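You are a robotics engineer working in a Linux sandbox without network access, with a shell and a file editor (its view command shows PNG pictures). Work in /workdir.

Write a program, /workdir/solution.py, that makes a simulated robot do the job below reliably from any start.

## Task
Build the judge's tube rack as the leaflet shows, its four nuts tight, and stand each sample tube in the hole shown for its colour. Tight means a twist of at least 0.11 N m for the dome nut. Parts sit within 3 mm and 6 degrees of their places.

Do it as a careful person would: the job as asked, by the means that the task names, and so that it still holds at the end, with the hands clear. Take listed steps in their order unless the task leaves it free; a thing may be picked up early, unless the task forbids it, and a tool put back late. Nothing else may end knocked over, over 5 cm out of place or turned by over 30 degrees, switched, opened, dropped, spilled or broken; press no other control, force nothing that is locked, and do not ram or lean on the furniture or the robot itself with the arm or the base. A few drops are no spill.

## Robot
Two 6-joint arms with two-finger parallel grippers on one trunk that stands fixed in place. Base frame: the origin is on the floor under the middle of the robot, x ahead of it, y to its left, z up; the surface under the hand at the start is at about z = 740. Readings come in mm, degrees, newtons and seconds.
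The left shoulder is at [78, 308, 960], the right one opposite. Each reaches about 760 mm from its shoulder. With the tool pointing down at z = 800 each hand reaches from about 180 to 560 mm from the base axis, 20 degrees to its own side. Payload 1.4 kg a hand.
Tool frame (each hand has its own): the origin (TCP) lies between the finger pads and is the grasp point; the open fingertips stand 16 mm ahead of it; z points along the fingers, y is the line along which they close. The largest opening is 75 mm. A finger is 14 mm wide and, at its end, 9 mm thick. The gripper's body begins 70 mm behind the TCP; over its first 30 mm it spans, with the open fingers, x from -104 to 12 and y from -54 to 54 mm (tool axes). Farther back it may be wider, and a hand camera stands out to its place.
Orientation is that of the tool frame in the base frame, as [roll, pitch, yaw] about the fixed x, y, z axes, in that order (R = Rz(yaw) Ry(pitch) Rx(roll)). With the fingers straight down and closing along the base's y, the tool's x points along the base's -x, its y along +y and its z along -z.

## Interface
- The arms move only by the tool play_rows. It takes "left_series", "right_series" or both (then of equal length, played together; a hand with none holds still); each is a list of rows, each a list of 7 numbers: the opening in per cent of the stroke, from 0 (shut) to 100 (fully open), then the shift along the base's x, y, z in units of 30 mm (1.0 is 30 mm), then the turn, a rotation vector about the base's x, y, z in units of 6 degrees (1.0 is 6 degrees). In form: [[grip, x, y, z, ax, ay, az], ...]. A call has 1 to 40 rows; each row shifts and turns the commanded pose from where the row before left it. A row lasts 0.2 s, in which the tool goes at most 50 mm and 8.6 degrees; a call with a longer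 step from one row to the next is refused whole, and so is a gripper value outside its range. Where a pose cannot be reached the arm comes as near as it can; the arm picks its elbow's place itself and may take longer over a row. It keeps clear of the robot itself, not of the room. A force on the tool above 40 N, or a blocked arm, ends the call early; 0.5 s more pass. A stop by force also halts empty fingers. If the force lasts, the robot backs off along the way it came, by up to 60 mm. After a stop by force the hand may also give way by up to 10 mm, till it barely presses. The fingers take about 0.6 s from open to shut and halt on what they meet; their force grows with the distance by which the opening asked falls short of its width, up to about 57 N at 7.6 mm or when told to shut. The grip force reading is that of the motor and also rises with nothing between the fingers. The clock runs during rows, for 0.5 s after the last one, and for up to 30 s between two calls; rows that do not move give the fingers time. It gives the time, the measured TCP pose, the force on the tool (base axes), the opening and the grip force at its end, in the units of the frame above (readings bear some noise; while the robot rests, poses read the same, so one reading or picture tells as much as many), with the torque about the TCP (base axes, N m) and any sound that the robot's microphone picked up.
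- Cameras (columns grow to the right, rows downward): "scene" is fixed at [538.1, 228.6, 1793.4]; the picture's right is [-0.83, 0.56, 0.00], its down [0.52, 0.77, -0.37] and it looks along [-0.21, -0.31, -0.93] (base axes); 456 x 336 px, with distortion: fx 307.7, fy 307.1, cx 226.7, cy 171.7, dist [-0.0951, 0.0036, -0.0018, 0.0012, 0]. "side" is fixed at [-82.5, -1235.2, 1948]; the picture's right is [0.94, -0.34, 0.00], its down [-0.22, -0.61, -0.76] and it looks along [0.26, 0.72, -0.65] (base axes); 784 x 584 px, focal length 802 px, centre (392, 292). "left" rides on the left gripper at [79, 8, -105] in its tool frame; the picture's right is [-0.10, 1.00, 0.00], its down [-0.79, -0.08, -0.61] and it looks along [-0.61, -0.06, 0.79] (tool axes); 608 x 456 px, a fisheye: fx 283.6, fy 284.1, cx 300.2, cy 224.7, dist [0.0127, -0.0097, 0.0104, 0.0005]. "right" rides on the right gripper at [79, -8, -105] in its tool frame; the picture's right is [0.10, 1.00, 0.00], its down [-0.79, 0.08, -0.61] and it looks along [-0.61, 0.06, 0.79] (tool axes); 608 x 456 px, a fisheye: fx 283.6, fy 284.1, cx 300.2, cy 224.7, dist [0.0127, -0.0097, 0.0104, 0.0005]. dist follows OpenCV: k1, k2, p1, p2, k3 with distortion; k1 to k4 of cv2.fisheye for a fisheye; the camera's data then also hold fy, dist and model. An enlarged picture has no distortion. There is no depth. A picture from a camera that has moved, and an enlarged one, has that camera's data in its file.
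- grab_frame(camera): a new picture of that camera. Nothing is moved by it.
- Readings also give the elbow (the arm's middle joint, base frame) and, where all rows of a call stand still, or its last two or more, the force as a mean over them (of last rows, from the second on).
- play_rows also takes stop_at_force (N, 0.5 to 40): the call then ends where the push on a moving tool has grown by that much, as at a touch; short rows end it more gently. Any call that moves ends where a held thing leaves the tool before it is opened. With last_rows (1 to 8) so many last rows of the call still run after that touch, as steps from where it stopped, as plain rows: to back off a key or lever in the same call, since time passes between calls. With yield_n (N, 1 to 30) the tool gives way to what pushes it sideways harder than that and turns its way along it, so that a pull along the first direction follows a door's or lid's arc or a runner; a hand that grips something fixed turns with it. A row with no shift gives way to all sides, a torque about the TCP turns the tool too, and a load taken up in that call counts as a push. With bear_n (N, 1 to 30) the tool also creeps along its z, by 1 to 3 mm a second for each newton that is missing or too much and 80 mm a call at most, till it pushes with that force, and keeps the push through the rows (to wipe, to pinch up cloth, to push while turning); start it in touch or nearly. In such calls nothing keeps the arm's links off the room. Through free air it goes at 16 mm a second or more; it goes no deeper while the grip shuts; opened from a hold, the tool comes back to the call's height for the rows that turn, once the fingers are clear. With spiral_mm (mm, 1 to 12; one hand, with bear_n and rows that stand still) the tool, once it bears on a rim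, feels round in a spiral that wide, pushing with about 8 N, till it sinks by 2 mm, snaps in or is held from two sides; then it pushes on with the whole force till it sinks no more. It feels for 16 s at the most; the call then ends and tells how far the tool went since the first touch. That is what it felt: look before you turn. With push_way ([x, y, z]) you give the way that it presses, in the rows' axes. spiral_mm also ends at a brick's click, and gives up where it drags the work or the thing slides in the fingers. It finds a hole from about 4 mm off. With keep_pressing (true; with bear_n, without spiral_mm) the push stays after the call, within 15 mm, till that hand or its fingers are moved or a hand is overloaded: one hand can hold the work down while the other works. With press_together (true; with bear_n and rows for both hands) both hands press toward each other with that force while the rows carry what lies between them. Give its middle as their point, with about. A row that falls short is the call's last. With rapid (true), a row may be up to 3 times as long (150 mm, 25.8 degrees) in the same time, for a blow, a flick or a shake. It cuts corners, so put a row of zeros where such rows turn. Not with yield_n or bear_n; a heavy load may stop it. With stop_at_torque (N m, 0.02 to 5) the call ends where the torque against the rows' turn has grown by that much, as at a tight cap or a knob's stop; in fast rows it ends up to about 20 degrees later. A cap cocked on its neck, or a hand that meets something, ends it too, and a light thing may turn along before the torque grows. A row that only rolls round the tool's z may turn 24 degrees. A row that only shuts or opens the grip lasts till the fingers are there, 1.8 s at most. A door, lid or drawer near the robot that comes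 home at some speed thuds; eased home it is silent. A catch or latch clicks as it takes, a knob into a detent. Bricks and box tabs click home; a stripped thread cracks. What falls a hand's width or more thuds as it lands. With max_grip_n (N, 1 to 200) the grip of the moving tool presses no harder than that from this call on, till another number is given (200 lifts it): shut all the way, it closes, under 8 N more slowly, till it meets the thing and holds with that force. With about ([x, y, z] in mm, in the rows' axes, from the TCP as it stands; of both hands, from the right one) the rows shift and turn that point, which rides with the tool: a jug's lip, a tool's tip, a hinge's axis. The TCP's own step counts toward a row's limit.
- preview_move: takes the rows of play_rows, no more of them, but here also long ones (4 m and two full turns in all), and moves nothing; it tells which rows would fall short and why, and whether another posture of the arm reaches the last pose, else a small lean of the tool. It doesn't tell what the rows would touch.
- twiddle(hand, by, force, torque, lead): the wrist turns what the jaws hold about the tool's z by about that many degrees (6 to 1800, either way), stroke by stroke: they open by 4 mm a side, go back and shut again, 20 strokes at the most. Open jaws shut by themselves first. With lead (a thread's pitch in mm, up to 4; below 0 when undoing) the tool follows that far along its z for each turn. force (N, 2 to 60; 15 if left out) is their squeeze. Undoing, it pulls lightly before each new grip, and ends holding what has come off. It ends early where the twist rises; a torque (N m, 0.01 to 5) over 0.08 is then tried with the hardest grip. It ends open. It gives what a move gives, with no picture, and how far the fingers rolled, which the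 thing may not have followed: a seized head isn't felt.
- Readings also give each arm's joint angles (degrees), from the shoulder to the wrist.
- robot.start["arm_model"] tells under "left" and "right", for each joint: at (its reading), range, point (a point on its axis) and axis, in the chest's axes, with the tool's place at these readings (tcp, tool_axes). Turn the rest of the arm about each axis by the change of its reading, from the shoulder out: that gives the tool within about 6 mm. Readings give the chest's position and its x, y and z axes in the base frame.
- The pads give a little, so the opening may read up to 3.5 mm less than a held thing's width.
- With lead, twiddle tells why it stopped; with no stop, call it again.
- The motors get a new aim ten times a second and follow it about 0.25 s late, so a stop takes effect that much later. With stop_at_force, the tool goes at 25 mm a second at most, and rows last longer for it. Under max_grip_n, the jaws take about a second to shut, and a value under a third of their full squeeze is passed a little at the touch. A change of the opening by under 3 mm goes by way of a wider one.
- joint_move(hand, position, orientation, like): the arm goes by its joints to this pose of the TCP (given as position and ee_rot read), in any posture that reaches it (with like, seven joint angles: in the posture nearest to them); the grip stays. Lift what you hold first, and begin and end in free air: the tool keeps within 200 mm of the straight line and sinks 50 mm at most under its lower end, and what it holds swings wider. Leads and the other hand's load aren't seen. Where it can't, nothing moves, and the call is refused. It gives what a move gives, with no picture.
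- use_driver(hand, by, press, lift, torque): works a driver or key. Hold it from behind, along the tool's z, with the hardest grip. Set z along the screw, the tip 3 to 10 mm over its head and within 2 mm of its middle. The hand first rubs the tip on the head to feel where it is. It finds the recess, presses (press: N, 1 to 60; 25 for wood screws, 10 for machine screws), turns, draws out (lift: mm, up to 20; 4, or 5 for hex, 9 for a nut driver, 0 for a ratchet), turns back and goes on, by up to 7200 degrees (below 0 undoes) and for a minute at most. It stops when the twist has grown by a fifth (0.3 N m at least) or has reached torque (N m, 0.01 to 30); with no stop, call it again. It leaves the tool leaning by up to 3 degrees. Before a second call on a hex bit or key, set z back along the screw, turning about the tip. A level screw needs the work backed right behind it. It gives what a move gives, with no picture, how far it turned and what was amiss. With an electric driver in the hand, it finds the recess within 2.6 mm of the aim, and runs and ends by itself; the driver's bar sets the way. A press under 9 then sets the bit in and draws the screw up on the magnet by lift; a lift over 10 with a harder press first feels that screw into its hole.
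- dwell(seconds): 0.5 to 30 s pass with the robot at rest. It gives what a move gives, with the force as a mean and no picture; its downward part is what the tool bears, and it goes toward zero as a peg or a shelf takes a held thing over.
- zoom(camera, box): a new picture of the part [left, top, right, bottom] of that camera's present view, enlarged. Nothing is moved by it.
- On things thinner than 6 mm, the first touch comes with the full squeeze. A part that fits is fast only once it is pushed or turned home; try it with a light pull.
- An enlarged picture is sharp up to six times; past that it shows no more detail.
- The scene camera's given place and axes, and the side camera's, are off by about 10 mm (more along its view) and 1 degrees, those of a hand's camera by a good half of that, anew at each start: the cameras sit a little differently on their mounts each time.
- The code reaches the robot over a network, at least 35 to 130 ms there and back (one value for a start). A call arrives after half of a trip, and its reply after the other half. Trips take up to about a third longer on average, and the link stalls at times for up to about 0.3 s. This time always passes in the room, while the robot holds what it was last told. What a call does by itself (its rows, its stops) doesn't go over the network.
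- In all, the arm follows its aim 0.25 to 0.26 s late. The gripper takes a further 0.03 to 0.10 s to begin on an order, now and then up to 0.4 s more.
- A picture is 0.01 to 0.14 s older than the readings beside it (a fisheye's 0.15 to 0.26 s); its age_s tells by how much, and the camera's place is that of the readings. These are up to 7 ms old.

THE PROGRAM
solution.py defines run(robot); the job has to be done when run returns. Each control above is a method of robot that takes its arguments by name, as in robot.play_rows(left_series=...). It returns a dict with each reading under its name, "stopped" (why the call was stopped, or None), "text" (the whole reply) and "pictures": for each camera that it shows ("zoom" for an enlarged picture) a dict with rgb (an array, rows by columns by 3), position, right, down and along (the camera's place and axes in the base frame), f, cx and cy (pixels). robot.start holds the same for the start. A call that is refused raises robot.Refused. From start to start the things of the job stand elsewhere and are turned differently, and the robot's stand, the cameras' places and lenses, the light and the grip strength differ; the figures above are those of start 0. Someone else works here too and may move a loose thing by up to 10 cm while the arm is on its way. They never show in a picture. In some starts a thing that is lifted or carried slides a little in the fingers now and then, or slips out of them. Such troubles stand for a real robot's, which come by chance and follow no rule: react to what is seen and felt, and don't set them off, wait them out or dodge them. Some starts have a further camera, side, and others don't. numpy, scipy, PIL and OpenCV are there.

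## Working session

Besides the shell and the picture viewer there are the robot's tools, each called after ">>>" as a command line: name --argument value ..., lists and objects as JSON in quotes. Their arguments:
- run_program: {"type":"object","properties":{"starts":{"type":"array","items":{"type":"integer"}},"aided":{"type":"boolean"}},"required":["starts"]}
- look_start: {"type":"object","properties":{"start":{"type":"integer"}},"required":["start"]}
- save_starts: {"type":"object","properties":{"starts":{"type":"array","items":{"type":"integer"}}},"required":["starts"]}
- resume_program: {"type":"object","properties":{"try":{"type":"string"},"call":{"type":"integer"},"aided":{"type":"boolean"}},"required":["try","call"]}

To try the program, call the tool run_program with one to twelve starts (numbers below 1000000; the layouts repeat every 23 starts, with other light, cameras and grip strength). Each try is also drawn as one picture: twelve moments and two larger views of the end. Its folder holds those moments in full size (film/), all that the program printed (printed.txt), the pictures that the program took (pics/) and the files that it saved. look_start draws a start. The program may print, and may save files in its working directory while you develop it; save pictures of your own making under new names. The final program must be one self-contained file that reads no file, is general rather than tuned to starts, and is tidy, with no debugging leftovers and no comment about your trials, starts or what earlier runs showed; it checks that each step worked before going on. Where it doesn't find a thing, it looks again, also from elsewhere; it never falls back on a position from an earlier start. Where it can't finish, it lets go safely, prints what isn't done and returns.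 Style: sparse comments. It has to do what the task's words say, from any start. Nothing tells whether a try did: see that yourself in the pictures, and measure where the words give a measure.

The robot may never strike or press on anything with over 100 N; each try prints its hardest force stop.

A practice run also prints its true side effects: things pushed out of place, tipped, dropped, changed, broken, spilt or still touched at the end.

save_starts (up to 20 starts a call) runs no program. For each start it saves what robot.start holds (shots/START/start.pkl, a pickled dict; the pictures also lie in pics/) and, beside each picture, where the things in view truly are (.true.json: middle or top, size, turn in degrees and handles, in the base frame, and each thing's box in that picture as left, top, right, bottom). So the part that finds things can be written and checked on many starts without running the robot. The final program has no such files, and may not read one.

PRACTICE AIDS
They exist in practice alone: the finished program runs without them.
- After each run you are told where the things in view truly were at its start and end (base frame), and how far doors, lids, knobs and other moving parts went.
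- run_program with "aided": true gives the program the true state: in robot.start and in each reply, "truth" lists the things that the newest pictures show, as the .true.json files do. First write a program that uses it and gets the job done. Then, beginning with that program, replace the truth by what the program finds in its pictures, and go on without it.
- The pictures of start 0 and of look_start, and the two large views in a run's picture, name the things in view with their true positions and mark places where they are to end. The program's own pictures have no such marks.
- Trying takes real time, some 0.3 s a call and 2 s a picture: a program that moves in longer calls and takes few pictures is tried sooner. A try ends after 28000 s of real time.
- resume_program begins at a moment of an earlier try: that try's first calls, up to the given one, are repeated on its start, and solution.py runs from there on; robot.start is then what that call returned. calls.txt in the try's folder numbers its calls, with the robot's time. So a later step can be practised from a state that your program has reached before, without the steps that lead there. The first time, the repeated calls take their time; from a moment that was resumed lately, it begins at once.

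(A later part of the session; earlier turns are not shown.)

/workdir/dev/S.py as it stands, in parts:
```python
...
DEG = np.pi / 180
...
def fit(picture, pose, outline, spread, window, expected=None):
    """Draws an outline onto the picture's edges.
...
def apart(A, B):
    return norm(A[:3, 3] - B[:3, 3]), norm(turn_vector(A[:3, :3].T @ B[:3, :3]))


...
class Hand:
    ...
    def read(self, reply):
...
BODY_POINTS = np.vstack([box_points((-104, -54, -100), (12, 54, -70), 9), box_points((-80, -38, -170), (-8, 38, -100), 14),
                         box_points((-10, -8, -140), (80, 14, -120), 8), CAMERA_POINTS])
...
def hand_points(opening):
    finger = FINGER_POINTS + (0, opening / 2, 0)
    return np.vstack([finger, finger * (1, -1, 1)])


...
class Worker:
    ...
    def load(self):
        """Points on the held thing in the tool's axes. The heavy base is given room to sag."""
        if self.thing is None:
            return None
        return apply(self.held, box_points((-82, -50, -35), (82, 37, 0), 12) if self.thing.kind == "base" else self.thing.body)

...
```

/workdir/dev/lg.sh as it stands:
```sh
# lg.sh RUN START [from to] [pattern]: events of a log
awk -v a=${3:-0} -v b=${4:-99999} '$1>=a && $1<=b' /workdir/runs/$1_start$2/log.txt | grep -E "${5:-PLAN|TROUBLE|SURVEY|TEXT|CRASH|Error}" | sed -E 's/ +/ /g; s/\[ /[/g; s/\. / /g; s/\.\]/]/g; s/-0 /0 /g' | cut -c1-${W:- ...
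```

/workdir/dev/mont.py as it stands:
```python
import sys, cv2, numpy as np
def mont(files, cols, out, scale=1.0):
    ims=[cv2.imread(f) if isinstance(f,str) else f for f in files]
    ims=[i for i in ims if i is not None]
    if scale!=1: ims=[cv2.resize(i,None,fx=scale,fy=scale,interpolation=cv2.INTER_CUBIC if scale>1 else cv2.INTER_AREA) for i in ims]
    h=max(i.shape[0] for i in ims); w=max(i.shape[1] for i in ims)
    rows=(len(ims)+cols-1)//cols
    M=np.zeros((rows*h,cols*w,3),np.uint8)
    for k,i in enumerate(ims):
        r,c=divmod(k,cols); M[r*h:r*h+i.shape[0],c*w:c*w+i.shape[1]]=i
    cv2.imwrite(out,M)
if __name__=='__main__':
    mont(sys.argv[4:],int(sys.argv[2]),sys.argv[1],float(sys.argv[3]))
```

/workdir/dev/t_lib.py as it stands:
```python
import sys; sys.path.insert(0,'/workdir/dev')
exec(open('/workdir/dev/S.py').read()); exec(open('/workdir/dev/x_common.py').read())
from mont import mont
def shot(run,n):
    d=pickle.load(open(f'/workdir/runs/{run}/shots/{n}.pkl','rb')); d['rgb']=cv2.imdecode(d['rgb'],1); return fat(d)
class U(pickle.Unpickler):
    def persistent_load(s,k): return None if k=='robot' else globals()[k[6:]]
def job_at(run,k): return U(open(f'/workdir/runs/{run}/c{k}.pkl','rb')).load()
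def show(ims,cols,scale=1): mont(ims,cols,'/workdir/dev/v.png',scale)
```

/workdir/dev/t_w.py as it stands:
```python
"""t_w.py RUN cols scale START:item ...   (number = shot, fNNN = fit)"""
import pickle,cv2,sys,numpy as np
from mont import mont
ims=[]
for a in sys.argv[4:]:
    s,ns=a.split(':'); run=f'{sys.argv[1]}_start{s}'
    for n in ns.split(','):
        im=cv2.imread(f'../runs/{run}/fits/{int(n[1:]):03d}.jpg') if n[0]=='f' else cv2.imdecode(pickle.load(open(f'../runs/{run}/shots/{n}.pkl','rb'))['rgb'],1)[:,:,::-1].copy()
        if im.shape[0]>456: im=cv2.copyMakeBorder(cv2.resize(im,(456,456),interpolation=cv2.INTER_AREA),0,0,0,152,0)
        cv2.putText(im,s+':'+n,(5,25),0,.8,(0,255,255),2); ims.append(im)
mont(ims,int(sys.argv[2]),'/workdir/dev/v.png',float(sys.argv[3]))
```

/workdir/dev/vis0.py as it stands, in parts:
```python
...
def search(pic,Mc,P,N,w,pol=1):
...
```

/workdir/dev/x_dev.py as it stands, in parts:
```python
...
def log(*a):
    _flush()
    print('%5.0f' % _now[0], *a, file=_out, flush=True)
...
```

>>> run_program --starts '[23,26,27,28]'

```text
start 23: the program ran to its end; ended at 316 s after 222 calls; force stops 0; side effects: none; picture: runs/033_start23/film.png
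truly, at the start (base frame, mm): rack base middle [318.0, -94.0, 779.0], turned 54.0 degrees; short spacer middle [239.0, 337.0, 747.0], turned -73.0 degrees; long spacer middle [251.0, 13.0, 759.0], turned -38.0 degrees; short spacer middle [445.0, 308.0, 747.0], turned -146.0 degrees; long spacer middle [265.0, 93.0, 759.0], turned 119.0 degrees; short spacer middle [469.0, 249.0, 755.0], turned 118.0 degrees; long spacer middle [401.0, 233.0, 767.0], turned -117.0 degrees; short spacer middle [281.0, 55.0, 747.0], turned -158.0 degrees; long spacer middle [582.0, 71.0, 759.0], turned -133.0 degrees; holed acrylic plate middle [454.0, -120.0, 756.0], turned -99.0 degrees; holed acrylic plate middle [543.0, -134.0, 756.0], turned -99.0 degrees; blue-capped sample tube middle [398.0, -323.0, 802.0], turned -65.0 degrees; blue-capped sample tube middle [372.0, -385.0, 802.0], turned -65.0 degrees; green-capped sample tube middle [334.0, -303.0, 802.0], turned -65.0 degrees; green-capped sample tube middle [417.0, -364.0, 802.0], turned -65.0 degrees; yellow-capped sample tube middle [380.0, -282.0, 802.0], turned -65.0 degrees
truly, at the end (base frame, mm): rack base middle [318.0, -94.0, 779.0], turned 54.0 degrees; short spacer middle [239.0, 337.0, 747.0], turned -73.0 degrees; long spacer middle [251.0, 13.0, 759.0], turned -38.0 degrees; short spacer middle [445.0, 308.0, 747.0], turned -146.0 degrees; long spacer middle [265.0, 93.0, 759.0], turned 119.0 degrees; short spacer middle [469.0, 249.0, 755.0], turned 118.0 degrees; long spacer middle [401.0, 233.0, 767.0], turned -117.0 degrees; short spacer middle [281.0, 55.0, 747.0], turned -158.0 degrees; long spacer middle [582.0, 71.0, 759.0], turned -133.0 degrees; holed acrylic plate middle [454.0, -120.0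, 756.0], turned -99.0 degrees; holed acrylic plate middle [543.0, -134.0, 756.0], turned -99.0 degrees; blue-capped sample tube middle [398.0, -323.0, 802.0], turned -65.0 degrees; blue-capped sample tube middle [372.0, -385.0, 802.0], turned -65.0 degrees; green-capped sample tube middle [334.0, -303.0, 802.0], turned -65.0 degrees; green-capped sample tube middle [417.0, -364.0, 802.0], turned -65.0 degrees; yellow-capped sample tube middle [380.0, -282.0, 802.0], turned -65.0 degrees

start 26: the program ran to its end; ended at 343 s after 247 calls; force stops 0; side effects: none; picture: runs/033_start26/film.png
truly, at the start (base frame, mm): rack base middle [395.0, -150.0, 779.0], turned 174.0 degrees; short spacer middle [373.0, 41.0, 747.0], turned -143.0 degrees; long spacer middle [338.0, 191.0, 759.0], turned -147.0 degrees; short spacer middle [588.0, 199.0, 747.0], turned -108.0 degrees; long spacer middle [608.0, 32.0, 759.0], turned -111.0 degrees; short spacer middle [316.0, -4.0, 747.0], turned -180.0 degrees; long spacer middle [699.0, 92.0, 759.0], turned 1.0 degrees; short spacer middle [317.0, 108.0, 747.0], turned -4.0 degrees; long spacer middle [677.0, 47.0, 759.0], turned 31.0 degrees; holed acrylic plate middle [526.0, -65.0, 756.0], turned -92.0 degrees; holed acrylic plate middle [616.0, -68.0, 756.0], turned -92.0 degrees; blue-capped sample tube middle [429.0, -319.0, 802.0], turned -107.0 degrees; blue-capped sample tube middle [368.0, -347.0, 802.0], turned -107.0 degrees; green-capped sample tube middle [395.0, -262.0, 802.0], turned -107.0 degrees; green-capped sample tube middle [416.0, -362.0, 802.0], turned -107.0 degrees; yellow-capped sample tube middle [442.0, -276.0, 802.0], turned -107.0 degrees
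truly, at the end (base frame, mm): rack base middle [395.0, -150.0, 779.0], turned 174.0 degrees; short spacer middle [373.0, 41.0, 747.0], turned -143.0 degrees; long spacer middle [338.0, 191.0, 759.0], turned -147.0 degrees; long spacer middle [608.0, 32.0, 759.0], turned -111.0 degrees; short spacer middle [316.0, -4.0, 747.0], turned -180.0 degrees; long spacer middle [699.0, 92.0, 759.0], turned 1.0 degrees; short spacer middle [317.0, 108.0, 747.0], turned -4.0 degrees; long spacer middle [677.0, 47.0, 759.0], turned 31.0 degrees; holed acrylic plate middle [526.0, -65.0, 756.0], turned -92.0 degrees; holed acrylic plate middle [616.0, -68.0, 756.0], turned -92.0 degrees; blue-capped sample tube middle [429.0, -319.0, 802.0], turned -107.0 degrees; blue-capped sample tube middle [368.0, -347.0, 802.0], turned -107.0 degrees; green-capped sample tube middle [395.0, -262.0, 802.0], turned -107.0 degrees; green-capped sample tube middle [416.0, -362.0, 802.0], turned -107.0 degrees; yellow-capped sample tube middle [442.0, -276.0, 802.0], turned -107.0 degrees; red-capped sample tube middle [381.0, -304.0, 802.0], turned -107.0 degrees

start 27: the program ran to its end; ended at 320 s after 236 calls; force stops 0; side effects: none; picture: runs/033_start27/film.png
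truly, at the start (base frame, mm): rack base middle [450.0, -150.0, 779.0], turned 96.0 degrees; short spacer middle [496.0, 154.0, 755.0], turned -148.0 degrees; long spacer middle [516.0, 206.0, 767.0], turned -13.0 degrees; short spacer middle [765.0, 114.0, 747.0], turned -44.0 degrees; long spacer middle [540.0, 71.0, 759.0], turned 20.0 degrees; short spacer middle [468.0, -36.0, 747.0], turned 109.0 degrees; long spacer middle [673.0, 224.0, 759.0], turned -50.0 degrees; short spacer middle [534.0, 401.0, 747.0], turned -4.0 degrees; long spacer middle [490.0, 41.0, 759.0], turned -80.0 degrees; holed acrylic plate middle [614.0, -58.0, 756.0], turned -91.0 degrees; holed acrylic plate middle [704.0, -59.0, 756.0], turned -91.0 degrees; blue-capped sample tube middle [623.0, -305.0, 802.0], turned -78.0 degrees; blue-capped sample tube middle [583.0, -360.0, 802.0], turned -78.0 degrees; green-capped sample tube middle [565.0, -271.0, 802.0], turned -78.0 degrees; green-capped sample tube middle [632.0, -349.0, 802.0], turned -78.0 degrees; yellow-capped sample tube middle [614.0, -261.0, 802.0], turned -78.0 degrees
truly, at the end (base frame, mm): rack base middle [450.0, -150.0, 779.0], turned 96.0 degrees; short spacer middle [496.0, 154.0, 755.0], turned -148.0 degrees; long spacer middle [516.0, 206.0, 767.0], turned -13.0 degrees; short spacer middle [765.0, 114.0, 747.0], turned -44.0 degrees; long spacer middle [540.0, 71.0, 759.0], turned 20.0 degrees; short spacer middle [468.0, -36.0, 747.0], turned 109.0 degrees; long spacer middle [673.0, 224.0, 759.0], turned -50.0 degrees; short spacer middle [534.0, 401.0, 747.0], turned -4.0 degrees; long spacer middle [490.0, 41.0, 759.0], turned -80.0 degrees; holed acrylic plate middle [614.0, -58.0, 756.0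], turned -91.0 degrees; holed acrylic plate middle [704.0, -59.0, 756.0], turned -91.0 degrees; blue-capped sample tube middle [623.0, -305.0, 802.0], turned -78.0 degrees; blue-capped sample tube middle [583.0, -360.0, 802.0], turned -78.0 degrees; green-capped sample tube middle [565.0, -271.0, 802.0], turned -78.0 degrees; green-capped sample tube middle [632.0, -349.0, 802.0], turned -78.0 degrees; yellow-capped sample tube middle [614.0, -261.0, 802.0], turned -78.0 degrees

start 28: the program ran to its end; ended at 312 s after 231 calls; force stops 0; side effects: none; picture: runs/033_start28/film.png
truly, at the start (base frame, mm): rack base middle [405.0, -133.0, 779.0], turned -5.0 degrees; short spacer middle [560.0, -57.0, 747.0], turned 162.0 degrees; long spacer middle [335.0, 77.0, 759.0], turned -78.0 degrees; short spacer middle [357.0, 19.0, 747.0], turned 48.0 degrees; long spacer middle [717.0, 34.0, 759.0], turned 123.0 degrees; short spacer middle [348.0, 213.0, 747.0], turned -112.0 degrees; long spacer middle [532.0, 174.0, 767.0], turned -4.0 degrees; short spacer middle [644.0, 160.0, 747.0], turned -173.0 degrees; long spacer middle [524.0, -44.0, 759.0], turned 167.0 degrees; holed acrylic plate middle [575.0, -196.0, 756.0], turned -110.0 degrees; holed acrylic plate middle [660.0, -227.0, 756.0], turned -110.0 degrees; blue-capped sample tube middle [454.0, -282.0, 802.0], turned -97.0 degrees; blue-capped sample tube middle [399.0, -321.0, 802.0], turned -97.0 degrees; green-capped sample tube middle [410.0, -232.0, 802.0], turned -97.0 degrees; green-capped sample tube middle [448.0, -327.0, 802.0], turned -97.0 degrees; yellow-capped sample tube middle [460.0, -238.0, 802.0], turned -97.0 degrees
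truly, at the end (base frame, mm): rack base middle [405.0, -133.0, 779.0], turned -5.0 degrees; short spacer middle [560.0, -57.0, 747.0], turned 162.0 degrees; long spacer middle [335.0, 77.0, 759.0], turned -78.0 degrees; short spacer middle [357.0, 19.0, 747.0], turned 48.0 degrees; long spacer middle [717.0, 34.0, 759.0], turned 123.0 degrees; short spacer middle [348.0, 213.0, 747.0], turned -112.0 degrees; long spacer middle [532.0, 174.0, 767.0], turned -4.0 degrees; short spacer middle [644.0, 160.0, 747.0], turned -173.0 degrees; long spacer middle [524.0, -44.0, 759.0], turned 167.0 degrees; holed acrylic plate middle [575.0, -196.0, 756.0], turned -110.0 degrees; holed acrylic plate middle [660.0, -227.0, 756.0], turned -110.0 degrees; blue-capped sample tube middle [454.0, -282.0, 802.0], turned -97.0 degrees; blue-capped sample tube middle [399.0, -321.0, 802.0], turned -97.0 degrees; green-capped sample tube middle [410.0, -232.0, 802.0], turned -97.0 degrees; green-capped sample tube middle [448.0, -327.0, 802.0], turned -97.0 degrees; yellow-capped sample tube middle [460.0, -238.0, 802.0], turned -97.0 degrees
```

```bash
cd /workdir; cat > dev/t_tmp.py <<'EOF'
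from t_lib import *
for s in (23,26,27,28):
    print(s, open(f'/workdir/runs/033_start{s}/printed.txt').read().strip()[:200])
    for lean,roll,tilt,name,low,rows in pickle.load(open(f'/workdir/runs/033_start{s}/touch.pkl','rb')):
        k,T,W,F,M=rows[-1]
        side=1 if name=='left' else -1
        f=hand_points(20); b=BODY_POINTS*(1,side,1)
        R=W[:3,:3]
        print(f'{lean:5} {roll:4} {tilt:3} {name[0]} modelF {-(f@R[2]).min():5.1f} B {-(b@R[2]).min():5.1f} | z', ' '.join('%.1f/%.0f'%(r[1][2,3]-740,r[3][2]) for r in rows[-5:]), 'rot %.1f'%(apart(T,W)[1]/DEG), 'M', np.round(np.array(M)-rows[0][4],1))
EOF
cd dev; python3 t_tmp.py
```

```text
23 
    0    0   0 r modelF  16.1 B -69.1 | z 26.8/2 23.6/2 19.3/2 16.8/6 16.3/8 rot 0.1 M [-0.1 -0.2  0.1]
  -15    0   0 r modelF  17.2 B -40.6 | z 21.6/1 19.3/4 18.9/10 18.4/16 17.6/20 rot 1.0 M [-0.3 -0.3  0.1]
  -25    0   0 r modelF  17.3 B -20.0 | z 25.5/-0 21.4/-1 19.5/3 19.1/8 18.7/14 rot 0.1 M [-0.3 -0.2  0.1]
  -30    0   0 r modelF  17.1 B  -8.4 | z 26.4/2 22.2/0 22.0/4 21.2/10 21.0/14 rot 0.6 M [-0.7 -0.2  0.2]
  -35    0   0 r modelF  16.9 B   2.7 | z 30.3/2 25.8/-0 23.7/3 23.4/9 23.3/12 rot 1.0 M [-0.6 -0.2  0.2]
  -40    0   0 r modelF  22.1 B  13.2 | z 33.3/3 29.9/2 27.2/4 26.7/9 26.3/14 rot 0.5 M [-1.4  0.1  0.3]
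  -46    0   0 r modelF  33.7 B  26.2 | z 42.2/1 38.7/2 36.5/7 36.5/13 37.1/18 rot 1.1 M [-2.2 -0.1  0.1]
  -52    0   0 r modelF  45.6 B  39.4 | z 56.1/4 52.3/3 48.9/4 46.6/4 46.1/8 rot 0.4 M [ 0.5 -0.1  0. ]
    0    0   0 r modelF  16.0 B -69.9 | z 24.4/1 21.4/2 18.4/2 16.7/6 16.2/10 rot 0.1 M [-0.1 -0.1  0. ]
26 
    0    0   0 r modelF  16.0 B -69.8 | z 25.6/2 21.8/2 19.8/5 19.4/7 18.6/13 rot 0.1 M [ 0.1 -0.3 -0. ]
   20    0   0 r modelF  17.5 B -61.6 | z 29.4/2 25.5/3 21.5/2 19.4/5 18.7/12 rot 0.2 M [0.2 0.  0. ]
   35    0   0 r modelF  17.2 B -36.5 | z 26.8/2 23.3/1 21.0/5 20.1/9 19.2/14 rot 0.1 M [-0.  -0.2  0. ]
   42    0   0 r modelF  16.6 B -20.0 | z 29.4/2 24.7/3 21.7/3 20.1/6 19.3/11 rot 0.3 M [ 0. -0. -0.]
   47    0   0 r modelF  16.0 B  -8.5 | z 27.5/1 24.6/1 21.7/1 19.1/6 18.5/9 rot 0.3 M [ 0.  -0.2  0. ]
   51    0   0 r modelF  15.5 B   2.2 | z 20.0/-0 18.6/3 18.2/6 17.1/16 16.5/12 rot 1.1 M [-0.  -0.1 -0. ]
   55    0   0 r modelF  15.0 B  12.1 | z 20.1/0 18.0/2 17.4/7 16.5/8 15.3/17 rot 0.8 M [-0.   0.7  0. ]
   59    0   0 r modelF  14.3 B  23.7 | z 30.2/3 27.4/3 25.5/11 24.0/17 22.8/24 rot 0.4 M [0.1 3.6 0.1]
   64    0   0 r modelF  13.3 B  38.6 | z 39.3/0 39.1/6 36.9/13 35.4/19 33.7/28 rot 1.3 M [0.2 4.5 0. ]
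   70    0   0 r modelF  12.1 B  55.3 | z 61.3/0 57.5/0 55.0/9 52.4/17 51.6/25 rot 0.9 M [0.1 4.2 0. ]
27 
   50    0   0 l modelF  15.7 B  -1.3 | z 23.6/3 21.5/3 17.1/3 16.0/9 14.9/13 rot 0.6 M [-0.  -0.1 -0.1]
   58   20   0 l modelF  18.7 B  16.5 | z 25.4/2 21.8/2 19.2/3 18.1/6 17.3/13 rot 1.0 M [-0.3  0.1 -0.1]
   58  -20   0 l modelF  18.7 B  22.3 | z 22.1/1 20.4/6 17.9/13 17.4/15 16.0/22 rot 1.1 M [0.2 1.2 0.3]
 61.5   32   0 l modelF  20.3 B  18.1 | z 27.1/3 24.6/3 21.2/4 20.6/8 19.8/10 rot 1.0 M [-0.2  0.3  0.1]
 61.5  -32   0 l modelF  20.3 B  25.2 | z 33.0/3 29.9/2 26.3/2 24.5/9 23.6/14 rot 1.2 M [-0.2  1.6 -0.4]
 66.5   45   0 l modelF  21.3 B  17.8 | z 31.9/2 28.5/3 25.2/1 23.0/4 22.5/4 rot 1.0 M [-0.  0.  0.]
 66.5  -45   0 l modelF  21.3 B  28.2 | z 30.8/3 28.7/5 27.2/9 25.6/14 25.0/16 rot 3.8 M [-0.6  2.7 -1.2]
   55    0   0 l modelF  15.0 B  12.2 | z 21.8/0 18.0/1 15.7/1 14.9/6 13.8/13 rot 0.7 M [ 0.   1.1 -0.1]
    0    0   0 l modelF  16.0 B -70.0 | z 25.9/1 21.5/1 18.0/0 16.8/4 16.2/9 rot 0.1 M [-0.  -0.1 -0. ]
28 
    0    0   0 l modelF  16.1 B -69.4 | z 22.1/2 19.0/2 16.7/6 16.1/13 15.6/21 rot 0.3 M [ 0.1 -0.1 -0. ]
    0    0  10 l modelF  18.6 B -58.9 | z 24.2/1 20.9/2 19.7/7 18.9/13 18.5/19 rot 0.5 M [ 0.3  0.2 -0.1]
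    0    0  20 l modelF  20.5 B -47.6 | z 27.7/-0 24.7/1 22.6/4 21.8/8 21.2/14 rot 0.4 M [ 0.3  0.2 -0.1]
    0    0  30 l modelF  21.9 B -33.3 | z 33.4/3 29.0/1 26.1/2 24.7/3 24.2/7 rot 0.4 M [ 0.2  0.  -0. ]
    0    0  40 l modelF  22.6 B -18.3 | z 28.6/2 26.0/3 25.3/7 24.5/13 23.9/19 rot 1.6 M [ 0.4  0.1 -0. ]
    0    0 -20 l modelF  20.5 B -47.5 | z 24.5/-1 22.4/3 21.9/5 20.8/10 20.3/14 rot 1.2 M [-0.2  0.   0.1]
  -20    0  20 l modelF  21.5 B  -8.9 | z 28.3/2 24.7/1 23.4/7 23.0/8 22.2/13 rot 0.8 M [ 0.3 -0.1 -0.1]
   35    0  20 l modelF  20.8 B -26.5 | z 27.4/0 24.0/0 22.6/3 21.3/7 20.4/9 rot 0.4 M [0.2 0.2 0.1]
    0    0   0 l modelF  16.1 B -69.4 | z 20.1/1 17.4/2 16.6/10 15.6/19 14.4/24 rot 0.8 M [-0.1 -0.1 -0. ]
```

```bash
cd /workdir
W=170 bash dev/lg.sh 032 59 0 2000; echo; W=170 bash dev/lg.sh 032 61 0 2000
```

```text
 92 SURVEY [0] True (array([407., -118., 751]), 29) ['blue', 'blue', 'green', 'green', 'yellow', 'red'] p100(572,-16) p100(662,-26) t68(490,-298) t67(422,-315) t66(442,-2
 92 PLAN base [407 -118 751] left lean 30 cost 4.4 -> [382 -115 751] drop 0
 147 PLAN short [574 347 740] left lean 25 cost 1.3 -> rack [63 -19 0] drop 15
 192 PLAN short [574 -225 740] right lean 12 cost 0.7 -> rack [63 19 0] drop 0
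 237 PLAN short [447 68 740] right lean 15 cost 0.9 -> rack [-63 -19 0] drop 0
 299 PLAN short lying [580 85 746] left lean 90 rough cost 8.8 -> [355 15 740] drop 0
 329 PLAN short lying [347 12 746] right lean 35 cost 2.9 -> rack [-63 19 0] drop 0
 352 TROUBLE Trouble the fingers met something on their way down @ work>advance>move>pick
 353 PLAN short lying [353 18 746] right lean 42 cost 3.6 -> rack [-63 19 0] drop 0
 367 TROUBLE Trouble the fingers missed the short @ work>advance>move>pick
 369 PLAN short lying [349 13 746] right lean 42 cost 4.5 -> rack [-63 19 0] drop 0
 382 TROUBLE Trouble the fingers met something on their way down @ work>advance>move>pick
 383 PLAN short lying [349 14 746] right lean 35 cost 4.7 -> rack [-63 19 0] drop 0
 395 TROUBLE Trouble the fingers met something on their way down @ work>advance>move>pick
 397 PLAN short lying [353 16 746] right lean 35 cost 5.3 -> rack [-63 19 0] drop 0
 412 TROUBLE Trouble the fingers met something on their way down @ work>advance>move>pick
 413 PLAN short lying [351 17 746] left lean 35 cost 5.2 -> rack [-63 19 0] drop 0
 467 PLAN plate [572 -16 758] right lean 45 cost 1.8 -> rack [0 0 18] drop 0
 480 TROUBLE Lost the plate is not where it was @ work>advance>move>pick>examine>examine_slab
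 582 SURVEY [57] True (array([378., -106., 751]), 25) ['blue', 'blue', 'green', 'green', 'yellow', 'red'] p100(572,-17) p100(665,-25) t75(488,-299) t62(444,-275) t61(422,
 582 PLAN plate [572 -17 758] right lean 45 cost 3.1 -> rack [0 0 18] drop 0
 647 PLAN long [614 261 740] left lean 25 cost 0.6 -> rack [63 -19 18] drop 0
 693 PLAN long [342 266 740] left lean 25 cost 0.3 -> rack [63 19 18] drop 0
 731 PLAN long [351 208 740] left lean 25 cost 0.3 -> rack [-63 -19 18] drop 0
 767 PLAN long [755 41 740] left lean 64 cost 9.6 -> [355 15 740] drop 0
 774 PLAN long [764 36 741] left lean 67 rough cost 15.7 -> [355 15 740] drop 0
 790 TROUBLE Trouble the fingers missed the long @ work>advance>move>pick
 792 PLAN long [756 39 741] left lean 64 rough cost 14.5 -> [355 15 740] drop 0
 798 TROUBLE Lost a small part is not where it was @ work>advance>move>pick>examine>examine_part
 892 SURVEY [106] True (array([379., -106., 754]), 27) ['blue', 'blue', 'green', 'green', 'yellow', 'red'] p100(664,-28) t75(489,-297) t67(442,-275) t66(422,-316) t61(403
 972 TROUBLE Lost no long is to be seen @ work>advance>follow_lead
 1067 SURVEY [140] True (array([379., -107., 754]), 27) ['blue', 'blue', 'green', 'green', 'yellow', 'red'] p100(663,-26) t71(488,-300) t64(443,-276) t64(423,-316) t58(40
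 1067 PLAN long [635 -91 740] right lean 36 cost 2.5 -> rack [-63 19 18] drop 0
 1092 TROUBLE Lost a small part is not where it was @ work>advance>move>pick>examine>examine_part
 1192 SURVEY [168] True (array([380., -107., 751]), 25) ['blue', 'blue', 'green', 'green', 'yellow', 'red'] p100(664,-25) t81(489,-299) t73(442,-274) t62(422,-315) t60(40

 98 SURVEY [0] True (array([467., -436., 751]), 28) ['blue', 'blue', 'green', 'green', 'yellow', 'red'] p100(517,-62) p100(606,-68) t81(519,-209) t71(574,-282) t69(534,-3
 98 PLAN base [467 -436 751] right lean 30 cost 4.0 -> [394 -25 751] drop 0
 152 PLAN short [357 132 740] right lean 12 cost 0.9 -> rack [-63 -19 0] drop 15
 195 PLAN short [356 194 740] left lean 0 cost 0.3 -> rack [63 -19 0] drop 0
 238 PLAN short [658 110 740] left lean 36 cost 2.6 -> rack [-63 19 0] drop 0
 277 PLAN short [663 -66 740] right lean 46 cost 4.8 -> rack [63 19 0] drop 0
 326 PLAN plate [517 -62 758] right lean 15 cost 1.0 -> rack [0 0 18] drop 0
 333 TROUBLE Lost the plate is not where it was @ work>advance>move>pick>examine>examine_slab
 441 SURVEY [47] True (array([387., -36., 751]), 99) ['blue', 'blue', 'green', 'green', 'yellow', 'red'] p100(515,-64) p100(608,-69) t82(519,-210) t80(546,-247) t73(478,-
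 441 PLAN plate [515 -64 758] right lean 0 cost 2.3 -> rack [0 0 18] drop 0
 503 TROUBLE Lost the base is not where it was @ work>advance>move>thread_on>seek>hover>examine_slab
 518 TEXT heard: thud, thud
 609 SURVEY [79] False (array([386., -36., 751]), 95) ['blue', 'blue', 'green', 'green', 'yellow', 'red'] p100(606,-69) t82(519,-210) t79(547,-245) t70(534,-312) t70(506,
 609 PLAN plate [606 -69 758] right lean 35 cost 3.5 -> rack [0 0 18] drop 0
 637 TROUBLE Lost a plate slipped out of the fingers @ work>advance>move>pick>go>carry
 737 SURVEY [106] True (array([386., -37., 751]), 95) ['blue', 'blue', 'green', 'green', 'yellow', 'red'] p100(606,-69) p100(276,-406) t79(547,-246) t79(519,-212) t72(574
 737 PLAN plate [276 -406 744] right lean 15 cost 1.0 -> rack [0 0 18] drop 0
 761 TROUBLE Lost the plate is not where it was @ work>advance>move>pick>examine>examine_slab
 865 SURVEY [133] False (array([386., -37., 751]), 100) ['blue', 'blue', 'green', 'green', 'yellow', 'red'] p100(606,-68) t80(519,-210) t79(546,-245) t77(534,-312) t70(50
```

```bash
cd /workdir; W=175 bash dev/lg.sh 032 59 767 800 . ; grep -o "long spacer middle \[7[^]]*\]" runs/032_start59/*.txt | head
```

```text
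 767 l move.thread_on [329.7 -146.2 849 ] lag [1.1 1.9 -1.7] F [0 1 -1] M -0.02 -0.02 0.0 yaw 127 op 19.6 
 767 fit055 thread_on.examine_seat pic102 0.72 [-0.1 0.9 -1.3 0 0 0 ] 
 767 CHECKPOINT c20 time 767.1 cpu 118
 767 STEP 20 calls 494 parts 8 wall 1521
 767 PLAN long [755 41 740] left lean 64 cost 9.6 -> [355 15 740] drop 0
 773 l go.travel [745.4 45.7 842.3] lag [2.1 0.6 0.3] F [-4 1 0] M -0.03 -0.03 0.04 yaw 160 op 30.2 
 774 l move.pick [745.6 45.3 845.1] lag [2.2 0.5 0.8] F [-5 2 0] M -0.03 -0.07 0.0 yaw 160 op 30.2 
 774 fit056 examine.examine_part pic103 0.63 [0.5 -0.5 0.8 0 0 0 ] 34 63 23 44 34 31
 774 CHECKPOINT c21 time 773.6 cpu 120
 774 STEP 21 calls 498 parts 8 wall 1537
 774 PLAN long [764 36 741] left lean 67 rough cost 15.7 -> [355 15 740] drop 0
 779 l go.travel [753.9 44.4 838.7] lag [0.4 1.7 -1.7] F [-2 2 1] M 0.02 0.04 0.06 yaw 82 op 19.9 
 779 l move.pick [754.7 46.6 837.4] lag [0.4 1.7 -1.6] F [-3 2 0] M -0.01 0.05 0.05 yaw 82 op 19.9 
 781 fit057 examine.examine_part pic104 0.82 [-2.9 3.4 1.1 0 0 0 ] 40 82 40
 781 l glide.line [745.7 47.1 836.7] lag [0.2 2.2 -4.1] F [9 -3 -1] M 0.02 0.07 0.01 yaw 82 op 19.9 
 782 l glide.line [747 45.6 802.9] lag [1.4 0.8 0.3] F [-5 3 2] M 0.01 0.03 0.01 yaw 82 op 19.9 
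 783 l onward.line [746.3 44.8 802.5] lag [2 0.8 0.1] F [3 -1 0] M -0.01 0.01 0.02 yaw 82 op 19.9 
 785 l onward.line [745.3 45.2 781.4] lag [1.7 1.2 0.8] F [0 -1 1] M 0.0 0.02 0.01 yaw 82 op 19.9 
 786 l onward.line [745.3 44.9 780.7] lag [1.4 1.3 0.8] F [-6 2 2] M 0.04 0.02 0.02 yaw 82 op 19.9 
 787 l onward.line [747 45.2 779.6] lag [2.7 1.6 2.8] F [-6 2 4] M 0.01 0.02 0.02 yaw 81 op 19.8 
 789 l pick.fingers [745.5 45.2 774.3] lag [1.2 1.6 -2.8] F [4 -3 -1] M -0.04 0.0 0.0 yaw 82 op 0.7 
 790 l pick.fingers [745.3 44.3 774.9] lag [1 0.7 -2.1] F [1 -1 -2] M -0.05 -0.03 0.02 yaw 82 op 19.6 
 790 TROUBLE Trouble the fingers missed the long @ work>advance>move>pick
 792 l glide.line [745.6 45.7 812.3] lag [0.4 1.5 -2.6] F [5 -2 -2] M 0.03 0.0 0.01 yaw 82 op 19.6 
 792 CHECKPOINT c22 time 791.5 cpu 122
 792 STEP 22 calls 511 parts 8 wall 1576
 792 PLAN long [756 39 741] left lean 64 rough cost 14.5 -> [355 15 740] drop 0
 798 l go.travel [744.6 39.5 838.8] lag [0.5 0.9 -1.7] F [5 -2 -2] M -0.02 0.01 -0.05 yaw -117 op 19.6 
 798 l move.pick [744.8 39.7 840.2] lag [0.5 0.9 -1.7] F [4 -2 -2] M 0.01 0.0 -0.03 yaw -117 op 19.6 
 798 fit058 examine.examine_part pic105 0.19 [1 1 0 0 0 0.4] 12 19 12 14 19 15
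 798 TROUBLE Lost a small part is not where it was @ work>advance>move>pick>examine>examine_part
 800 l glide.line [745.7 40.3 859.9] lag [0.9 0.6 -0.3] F [-10 4 2] M -0.03 -0.09 -0.03 yaw -117 op 19.6 
 800 CHECKPOINT c23 time 800.2 cpu 123
 800 STEP 23 calls 516 parts 8 wall 1594
```

```bash
cd /workdir; ls runs/032_start53; W=150 bash dev/lg.sh 032 53 0 2000 | grep -v SURVEY; echo; W=190 bash dev/lg.sh 032 46 0 3000 "TROUBLE|TEXT|CRASH|Error"
```

```text
c1.pkl
c10.pkl
c11.pkl
c12.pkl
c13.pkl
c14.pkl
c15.pkl
c16.pkl
c17.pkl
c18.pkl
c19.pkl
c2.pkl
c20.pkl
c21.pkl
c22.pkl
c23.pkl
c24.pkl
c3.pkl
c4.pkl
c5.pkl
c6.pkl
c7.pkl
c8.pkl
c9.pkl
calls.txt
film
film.png
fits
log.txt
pics
printed.txt
shots
solution.py
 95 PLAN base [639 -165 751] right lean 30 cost 7.3 -> [346 -340 751] drop 0
 156 PLAN short [332 5 740] right lean 0 cost 0.0 -> rack [63 19 0] drop 0
 180 TROUBLE Lost a short slipped out of the fingers @ work>advance>move>thread_on>seek>hover>go>carry
 278 PLAN short [606 107 740] left lean 36 cost 3.8 -> rack [-63 19 0] drop 15
 326 TROUBLE Trouble a pose is out of reach @ work>advance>move>thread_on>seek>hover>glide>joints
 343 PLAN short [326 -31 741] right lean 0 cost 0.3 -> rack [63 19 0] drop 0
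 399 PLAN short [442 296 748] left lean 0 cost 3.5 -> [325 0 740] drop 0
 438 PLAN short [325 0 741] right lean 0 cost 0.6 -> rack [63 -19 0] drop 0
 490 PLAN short [413 332 748] left lean 36 cost 3.5 -> rack [-63 19 0] drop 0
 524 TROUBLE Trouble a pose is out of reach @ work>advance>move>thread_on>seek>hover>glide>joints
 541 PLAN short [326 -33 740] right lean 25 cost 1.1 -> rack [-63 19 0] drop 0
 592 PLAN short lying [421 -384 746] right lean 90 rough cost 8.9 -> [325 -15 740] drop 0
 608 TROUBLE Trouble the fingers missed the short @ work>advance>move>pick
 610 PLAN short lying [423 -385 746] right lean 90 rough cost 9.9 -> [325 -15 740] drop 0
 624 TROUBLE Trouble the fingers missed the short @ work>advance>move>pick
 626 PLAN short lying [421 -386 746] right lean 90 rough cost 10.9 -> [325 -15 740] drop 0
 643 TROUBLE Trouble the fingers missed the short @ work>advance>move>pick
 644 PLAN short lying [424 -385 746] right lean 90 rough cost 11.9 -> [325 -15 740] drop 0
 676 PLAN short lying [318 -21 746] right lean 42 cost 3.9 -> rack [-63 -19 0] drop 0
 692 TROUBLE Trouble the fingers missed the short @ work>advance>move>pick
 693 PLAN short lying [320 -20 746] right lean 42 cost 4.9 -> rack [-63 -19 0] drop 0
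 730 PLAN plate [433 13 758] right lean 15 cost 0.7 -> rack [0 0 18] drop 0
 779 TROUBLE Lost a plate is not in its place @ work>advance>move>thread_on>confirm
 877 PLAN plate [522 30 758] right lean 45 cost 2.4 -> rack [0 0 18] drop 0
 951 TROUBLE Lost a plate is not in its place @ work>advance>move>thread_on>confirm
 1050 PLAN plate [219 136 744] right lean 20 cost 9.2 -> rack [0 0 18] drop 0
 1072 TROUBLE Lost the plate is not where it was @ work>advance>move>pick>examine>examine_slab

 346 TROUBLE Lost the base is not where it was @ work>advance>move>thread_on>seek>hover>examine_slab
 361 TEXT heard: thud
 494 TROUBLE Lost the base is not where it was @ work>advance>move>thread_on>seek>hover>examine_slab
 856 TROUBLE Trouble the fingers missed the plate @ work>advance>move>pick
 982 TEXT heard: thud
 989 TROUBLE Lost a nut is not in its place @ work>advance>move>thread_on>confirm
 1142 TROUBLE Lost the base is not where it was @ work>advance>move>thread_on>seek>hover>examine_slab
 1164 TEXT right hand out of reach, approached as far as the arm can: row 4 (row 4: the arm would meet the robot's body; short by 4.0 mm and 1.0 degrees)
 1166 TEXT right hand out of reach, approached as far as the arm can: row 2 (row 2: the arm would meet the robot's body; short by 6.0 mm and 1.0 degrees)
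 1166 TROUBLE Trouble the arm was stopped @ work>recover>put_down>carry
 1167 TEXT right hand out of reach, approached as far as the arm can: row 1 (row 1: the arm would meet the robot's body; short by 7.0 mm and 0.0 degrees)
 1167 TROUBLE Trouble the arm was stopped @ work>recover>rise>carry
 1168 TEXT right hand out of reach, approached as far as the arm can: row 1 (row 1: the arm would meet the robot's body; short by 6.0 mm and 0.0 degrees)
 1168 TROUBLE Trouble the arm was stopped @ work>recover>rise>carry
 1169 TEXT right hand out of reach, approached as far as the arm can: row 1 (row 1: the arm would meet the robot's body; short by 6.0 mm and 0.0 degrees)
 1170 TEXT right hand out of reach, approached as far as the arm can: row 1 (row 1: the arm would meet the robot's body; short by 4.0 mm and 0.0 degrees)
 1170 CRASH Traceback (most recent call last):
```

```bash
cd /workdir; cat > dev/t_fits.py <<'EOF'
import re,glob,sys,numpy as np,collections
D=collections.defaultdict(list)
for f in sorted(glob.glob(f'/workdir/runs/{sys.argv[1]}_start*/log.txt')):
    s=f.split('start')[1].split('/')[0]; kind=''
    for l in open(f):
        m=re.search(r'PLAN (\w+)',l)
        if m: kind=m.group(1)
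        m=re.search(r'fit(\d+) (\S+) pic(\d+) (\S+) \[(.*?)\]',l)
        if m: D[(m.group(2),kind)].append((float(m.group(4)),np.array(m.group(5).split(),float),s,m.group(1)))
for k in sorted(D):
    if len(sys.argv)>2 and not re.search(sys.argv[2],' '.join(k)): continue
    v=D[k]; sc=np.array([x[0] for x in v]); d=np.array([x[1] for x in v])
    print('%-34s %-5s n%3d score %s  |d| p50 %s p95 %s'%(*k,len(v),np.percentile(sc,[0,5,25,50]).round(2),np.percentile(abs(d),50,axis=0).round(1),np.percentile(abs(d),95,axis=0).round(1)), ' '.join('%s:f%s=%.2f'%(x[2],x[3],x[0]) for x in sorted(v,key=lambda x:x[0])[:3] if x[0]<.55))
EOF
python3 dev/t_fits.py 032 | sed -E 's/ +/ /g'
```

```text
confirm.examine_seat long n 3 score [0.4 0.4 0.4 0.41] |d| p50 [1.6 2.5 0.2 0.2 0.3 0. ] p95 [2.5 2.8 0.3 0.7 0.8 0. ] 58:f059=0.40 63:f047=0.41 63:f058=0.47
confirm.examine_seat nut n 1 score [0.27 0.27 0.27 0.27] |d| p50 [ 1. 1. 0.7 0.2 0.6 29.7] p95 [ 1. 1. 0.7 0.2 0.6 29.7] 46:f077=0.27
confirm.examine_seat plate n 4 score [0.15 0.19 0.34 0.47] |d| p50 [0.5 1.7 0.5 0.7 0.6 0.2] p95 [0.9 3.5 3.6 3.7 1.1 0.3] 53:f064=0.15 46:f064=0.41 50:f032=0.53
confirm.examine_seat short n 2 score [0.27 0.28 0.3 0.32] |d| p50 [1.6 2.1 0.2 0. 0.2 0. ] p95 [2.2 3. 0.2 0.1 0.2 0. ] 55:f030=0.27 68:f027=0.38
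confirm.examine_slab long n 3 score [0.69 0.7 0.74 0.8 ] |d| p50 [0.3 1. 1.7 0.4 0.2 0.6] p95 [0.6 2.4 1.7 0.6 0.6 1.9] 
confirm.examine_slab nut n 1 score [0.57 0.57 0.57 0.57] |d| p50 [ 4.1 7.4 11.1 0.5 0.7 8.4] p95 [ 4.1 7.4 11.1 0.5 0.7 8.4] 
confirm.examine_slab plate n 4 score [0.38 0.38 0.4 0.64] |d| p50 [5.1 4.6 4.3 0.1 0.4 4.4] p95 [ 8.9 13.1 8. 0.9 0.7 15.8] 46:f063=0.38 53:f063=0.41
confirm.examine_slab short n 2 score [0.86 0.86 0.86 0.86] |d| p50 [3.2 2.4 0.8 0.3 0.6 0.4] p95 [4.8 3.6 1.1 0.4 0.8 0.8] 
examine.examine_part long n 39 score [0.19 0.61 0.82 0.88] |d| p50 [0.4 0.4 0.3 0. 0. 0. ] p95 [1.5 1.9 0.9 0. 0. 0.4] 59:f058=0.19 59:f067=0.40
examine.examine_part nut n 11 score [0.24 0.44 0.68 0.77] |d| p50 [0.4 0.5 0. 0. 0. 0.7] p95 [1.4 0.8 0.4 0. 0. 5.8] 50:f073=0.24
examine.examine_part short n 83 score [0.29 0.64 0.76 0.82] |d| p50 [0.5 0.4 0.3 0. 0. 0. ] p95 [1.5 1.6 0.9 0. 0. 4.3] 48:f008=0.29 55:f039=0.29 63:f011=0.36
examine.examine_slab base n 16 score [0.69 0.72 0.84 0.86] |d| p50 [1.6 1.9 1.4 0.2 0.3 1.1] p95 [9.1 7.3 4.3 0.8 0.5 8.1] 
examine.examine_slab plate n 28 score [0.09 0.22 0.32 0.5 ] |d| p50 [2.2 1.4 0.8 0.1 0.1 0.4] p95 [9.7 4.3 3.5 0.5 0.7 4.4] 61:f028=0.09 53:f065=0.20 48:f025=0.25
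examine.examine_tube tube n 12 score [0.51 0.54 0.6 0.68] |d| p50 [2.2 1.9 0.1 0. 0. 0. ] p95 [3.6 2.9 0.2 0. 0. 0. ] 51:f091=0.51
follow_lead.examine_part long n 40 score [0.23 0.24 0.32 0.52] |d| p50 [0.6 0.6 0. 0. 0. 2.8] p95 [2.5 1.5 0.3 0. 0. 7. ] 59:f066=0.23 63:f067=0.24 63:f068=0.24
follow_lead.examine_part short n 39 score [0.38 0.41 0.64 0.76] |d| p50 [0.4 0.3 0.1 0. 0. 0.2] p95 [1.1 1.6 0.6 0. 0. 4.9] 68:f039=0.38 68:f028=0.41 68:f037=0.41
hover.examine_held long n 33 score [0.35 0.71 0.84 0.87] |d| p50 [1.2 0.3 1.6 0.2 0.2 0. ] p95 [2.8 0.5 2.6 0.5 0.6 0. ] 47:f050=0.35
hover.examine_held nut n 17 score [0.25 0.31 0.57 0.77] |d| p50 [0.8 0.4 0.8 0.1 0.3 0.7] p95 [1.8 1.8 2.5 0.7 1. 5.3] 46:f080=0.25 46:f082=0.32 47:f060=0.47
hover.examine_held plate n 23 score [0.18 0.18 0.3 0.64] |d| p50 [0.5 0.6 0.5 0.1 0.1 0.1] p95 [1.7 1.8 2.5 0.7 0.9 0.8] 53:f057=0.18 53:f061=0.18 53:f059=0.19
hover.examine_held short n 62 score [0.69 0.75 0.81 0.84] |d| p50 [1. 0.2 1.2 0.1 0.4 0. ] p95 [3. 0.5 2.6 0.4 0.9 0. ] 
hover.examine_held tube n 12 score [0.46 0.48 0.52 0.54] |d| p50 [0.8 0.5 0.9 0.1 0.1 0. ] p95 [1.1 0.9 1.4 0.2 0.2 0. ] 51:f093=0.46 47:f106=0.50 47:f110=0.52
hover.examine_slab long n 29 score [0.78 0.8 0.84 0.85] |d| p50 [0.8 0.6 1.1 0.4 0.3 0.3] p95 [1.8 2. 3.3 0.8 0.9 0.7] 
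hover.examine_slab nut n 15 score [0.33 0.37 0.56 0.81] |d| p50 [1.3 1. 1.4 0.4 0.2 0.4] p95 [16.9 6.3 7.2 0.7 0.8 7.7] 46:f079=0.33 46:f066=0.39 46:f069=0.45
hover.examine_slab plate n 25 score [0.12 0.27 0.46 0.62] |d| p50 [2.6 1.5 1.4 0.1 0.1 0.4] p95 [13.1 22.9 19.2 0.8 0.7 14.1] 46:f027=0.12 61:f027=0.26 46:f025=0.30
hover.examine_slab short n 59 score [0.77 0.81 0.85 0.87] |d| p50 [0.9 0.8 1.4 0.2 0.2 0.2] p95 [5.8 3.8 4.1 0.8 0.6 0.7] 
hover.examine_slab tube n 12 score [0.6 0.63 0.68 0.74] |d| p50 [1. 1.1 0.8 0.4 0.2 0.3] p95 [2.3 2.2 1.5 0.8 0.7 1.9] 
hover.examine_tip long n 29 score [0.56 0.69 0.78 0.83] |d| p50 [0.6 0.6 0.1 0. 0. 0. ] p95 [2.3 1.4 0.5 0. 0. 0. ] 
hover.examine_tip nut n 14 score [0. 0. 0.58 0.81] |d| p50 [0.6 0.4 0.2 0. 0. 0. ] p95 [2. 1. 0.5 0. 0. 0. ] 46:f068=0.00 46:f071=0.00 50:f077=0.50
hover.examine_tip short n 59 score [0. 0.49 0.67 0.73] |d| p50 [0.9 0.6 0.2 0. 0. 0. ] p95 [2.1 2.1 0.8 0. 0. 0. ] 59:f032=0.00 68:f016=0.38 47:f014=0.49
screw_down.examine_seat nut n 14 score [0.72 0.72 0.77 0.82] |d| p50 [ 1. 1. 3.1 0.4 0.8 25.8] p95 [ 1.7 1.5 4.8 1.7 1.2 47.6] 
screw_down.examine_slab nut n 49 score [0.57 0.63 0.79 0.83] |d| p50 [0.4 0.6 0.6 0.7 0.3 0.4] p95 [2.7 7.9 1.6 1.2 0.6 7.1] 
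thread_on.examine_seat long n 27 score [0.3 0.35 0.7 0.76] |d| p50 [0.6 0.9 0.6 0.2 0.2 0. ] p95 [1.9 2.7 1.3 0.8 0.6 0. ] 58:f057=0.30 63:f056=0.33 63:f045=0.40
thread_on.examine_seat nut n 8 score [0.2 0.39 0.76 0.81] |d| p50 [ 0.8 0.4 2.7 1.3 0.7 33.6] p95 [ 1.5 1.3 3.9 3.5 2. 46.9] 46:f075=0.20
thread_on.examine_seat plate n 13 score [0.16 0.17 0.52 0.65] |d| p50 [0.7 0.9 1. 0.3 0.5 0.2] p95 [1.6 1.9 3.3 1.2 1. 0.5] 46:f062=0.16 53:f062=0.18 50:f030=0.33
thread_on.examine_seat short n 48 score [0.29 0.5 0.7 0.76] |d| p50 [0.6 0.8 0.4 0.3 0.2 0. ] p95 [1.9 1.8 1.3 0.6 0.4 0. ] 55:f028=0.29 68:f025=0.35 59:f007=0.50
thread_on.examine_seat tube n 12 score [0.51 0.59 0.67 0.7 ] |d| p50 [0.4 0.7 1.2 0.5 0.2 0. ] p95 [1.8 1.4 1.6 1.2 0.6 0. ] 51:f090=0.51
```

```bash
cd /workdir; for s in 46 47 48 50 51 53 55 58 59 61 63 68; do grep -E "PLAN|fit" runs/032_start$s/log.txt | awk -v s=$s '/PLAN/{k=$3; l=$0; sub(/.*(left|right) lean/,"lean",l); split(l,a," "); ln=a[2]; next} k=="plate" && ($3 ~ /examine.examine_slab|held/) {printf "%s:%s %s %s L%s %s | ", s, substr($2,4), ($3 ~ /held/ ? "H" : "P"), $4, ln, $5} END{print ""}'; done; cd dev; python3 t_w.py 032 4 0.62 48:f025 53:f057,f062,f063 59:f034 61:f024 50:f030 47:f024
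```

```text
46:022 P pic45 L0 0.53 | 46:024 H pic47 L0 0.73 | 46:026 P pic77 L15 0.71 | 46:028 H pic79 L15 0.59 | 46:029 P pic80 L15 0.68 | 46:030 P pic108 L15 0.48 | 46:032 H pic110 L15 0.65 | 46:054 P pic128 L35 0.83 | 46:055 P pic129 L0 0.72 | 46:057 H pic131 L0 0.54 | 46:059 H pic133 L0 0.65 | 46:061 H pic135 L0 0.67 | 
47:029 P pic50 L15 0.64 | 47:031 H pic52 L15 0.72 | 47:053 P pic70 L35 0.52 | 47:054 P pic71 L35 0.74 | 47:056 H pic73 L35 0.64 | 
48:024 P pic75 L30 0.29 | 48:025 P pic102 L45 0.25 | 48:026 P pic129 L30 0.27 | 
50:027 P pic50 L45 0.52 | 50:029 H pic52 L45 0.22 | 50:056 P pic74 L52 0.60 | 50:057 P pic75 L52 0.49 | 50:059 H pic77 L52 0.32 | 
51:021 P pic44 L15 0.40 | 51:023 H pic46 L15 0.79 | 51:048 P pic67 L35 0.33 | 51:049 P pic68 L35 0.75 | 51:051 H pic70 L35 0.50 | 
53:049 P pic97 L15 0.53 | 53:051 H pic99 L15 0.75 | 53:055 P pic130 L45 0.55 | 53:057 H pic132 L45 0.18 | 53:059 H pic134 L45 0.19 | 53:061 H pic136 L45 0.18 | 53:065 P pic167 L20 0.20 | 

58:036 P pic85 L35 0.67 | 58:038 H pic87 L35 0.55 | 
59:034 P pic56 L45 0.31 | 59:035 P pic85 L45 0.40 | 59:037 H pic87 L45 0.28 | 59:039 H pic89 L45 0.21 | 
61:023 P pic46 L15 0.28 | 61:024 P pic75 L0 0.36 | 61:026 H pic77 L0 0.73 | 61:028 P pic132 L15 0.09 | 
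63:023 P pic74 L15 0.39 | 63:025 H pic76 L15 0.71 | 63:027 H pic78 L15 0.74 | 63:029 H pic80 L15 0.71 | 
```

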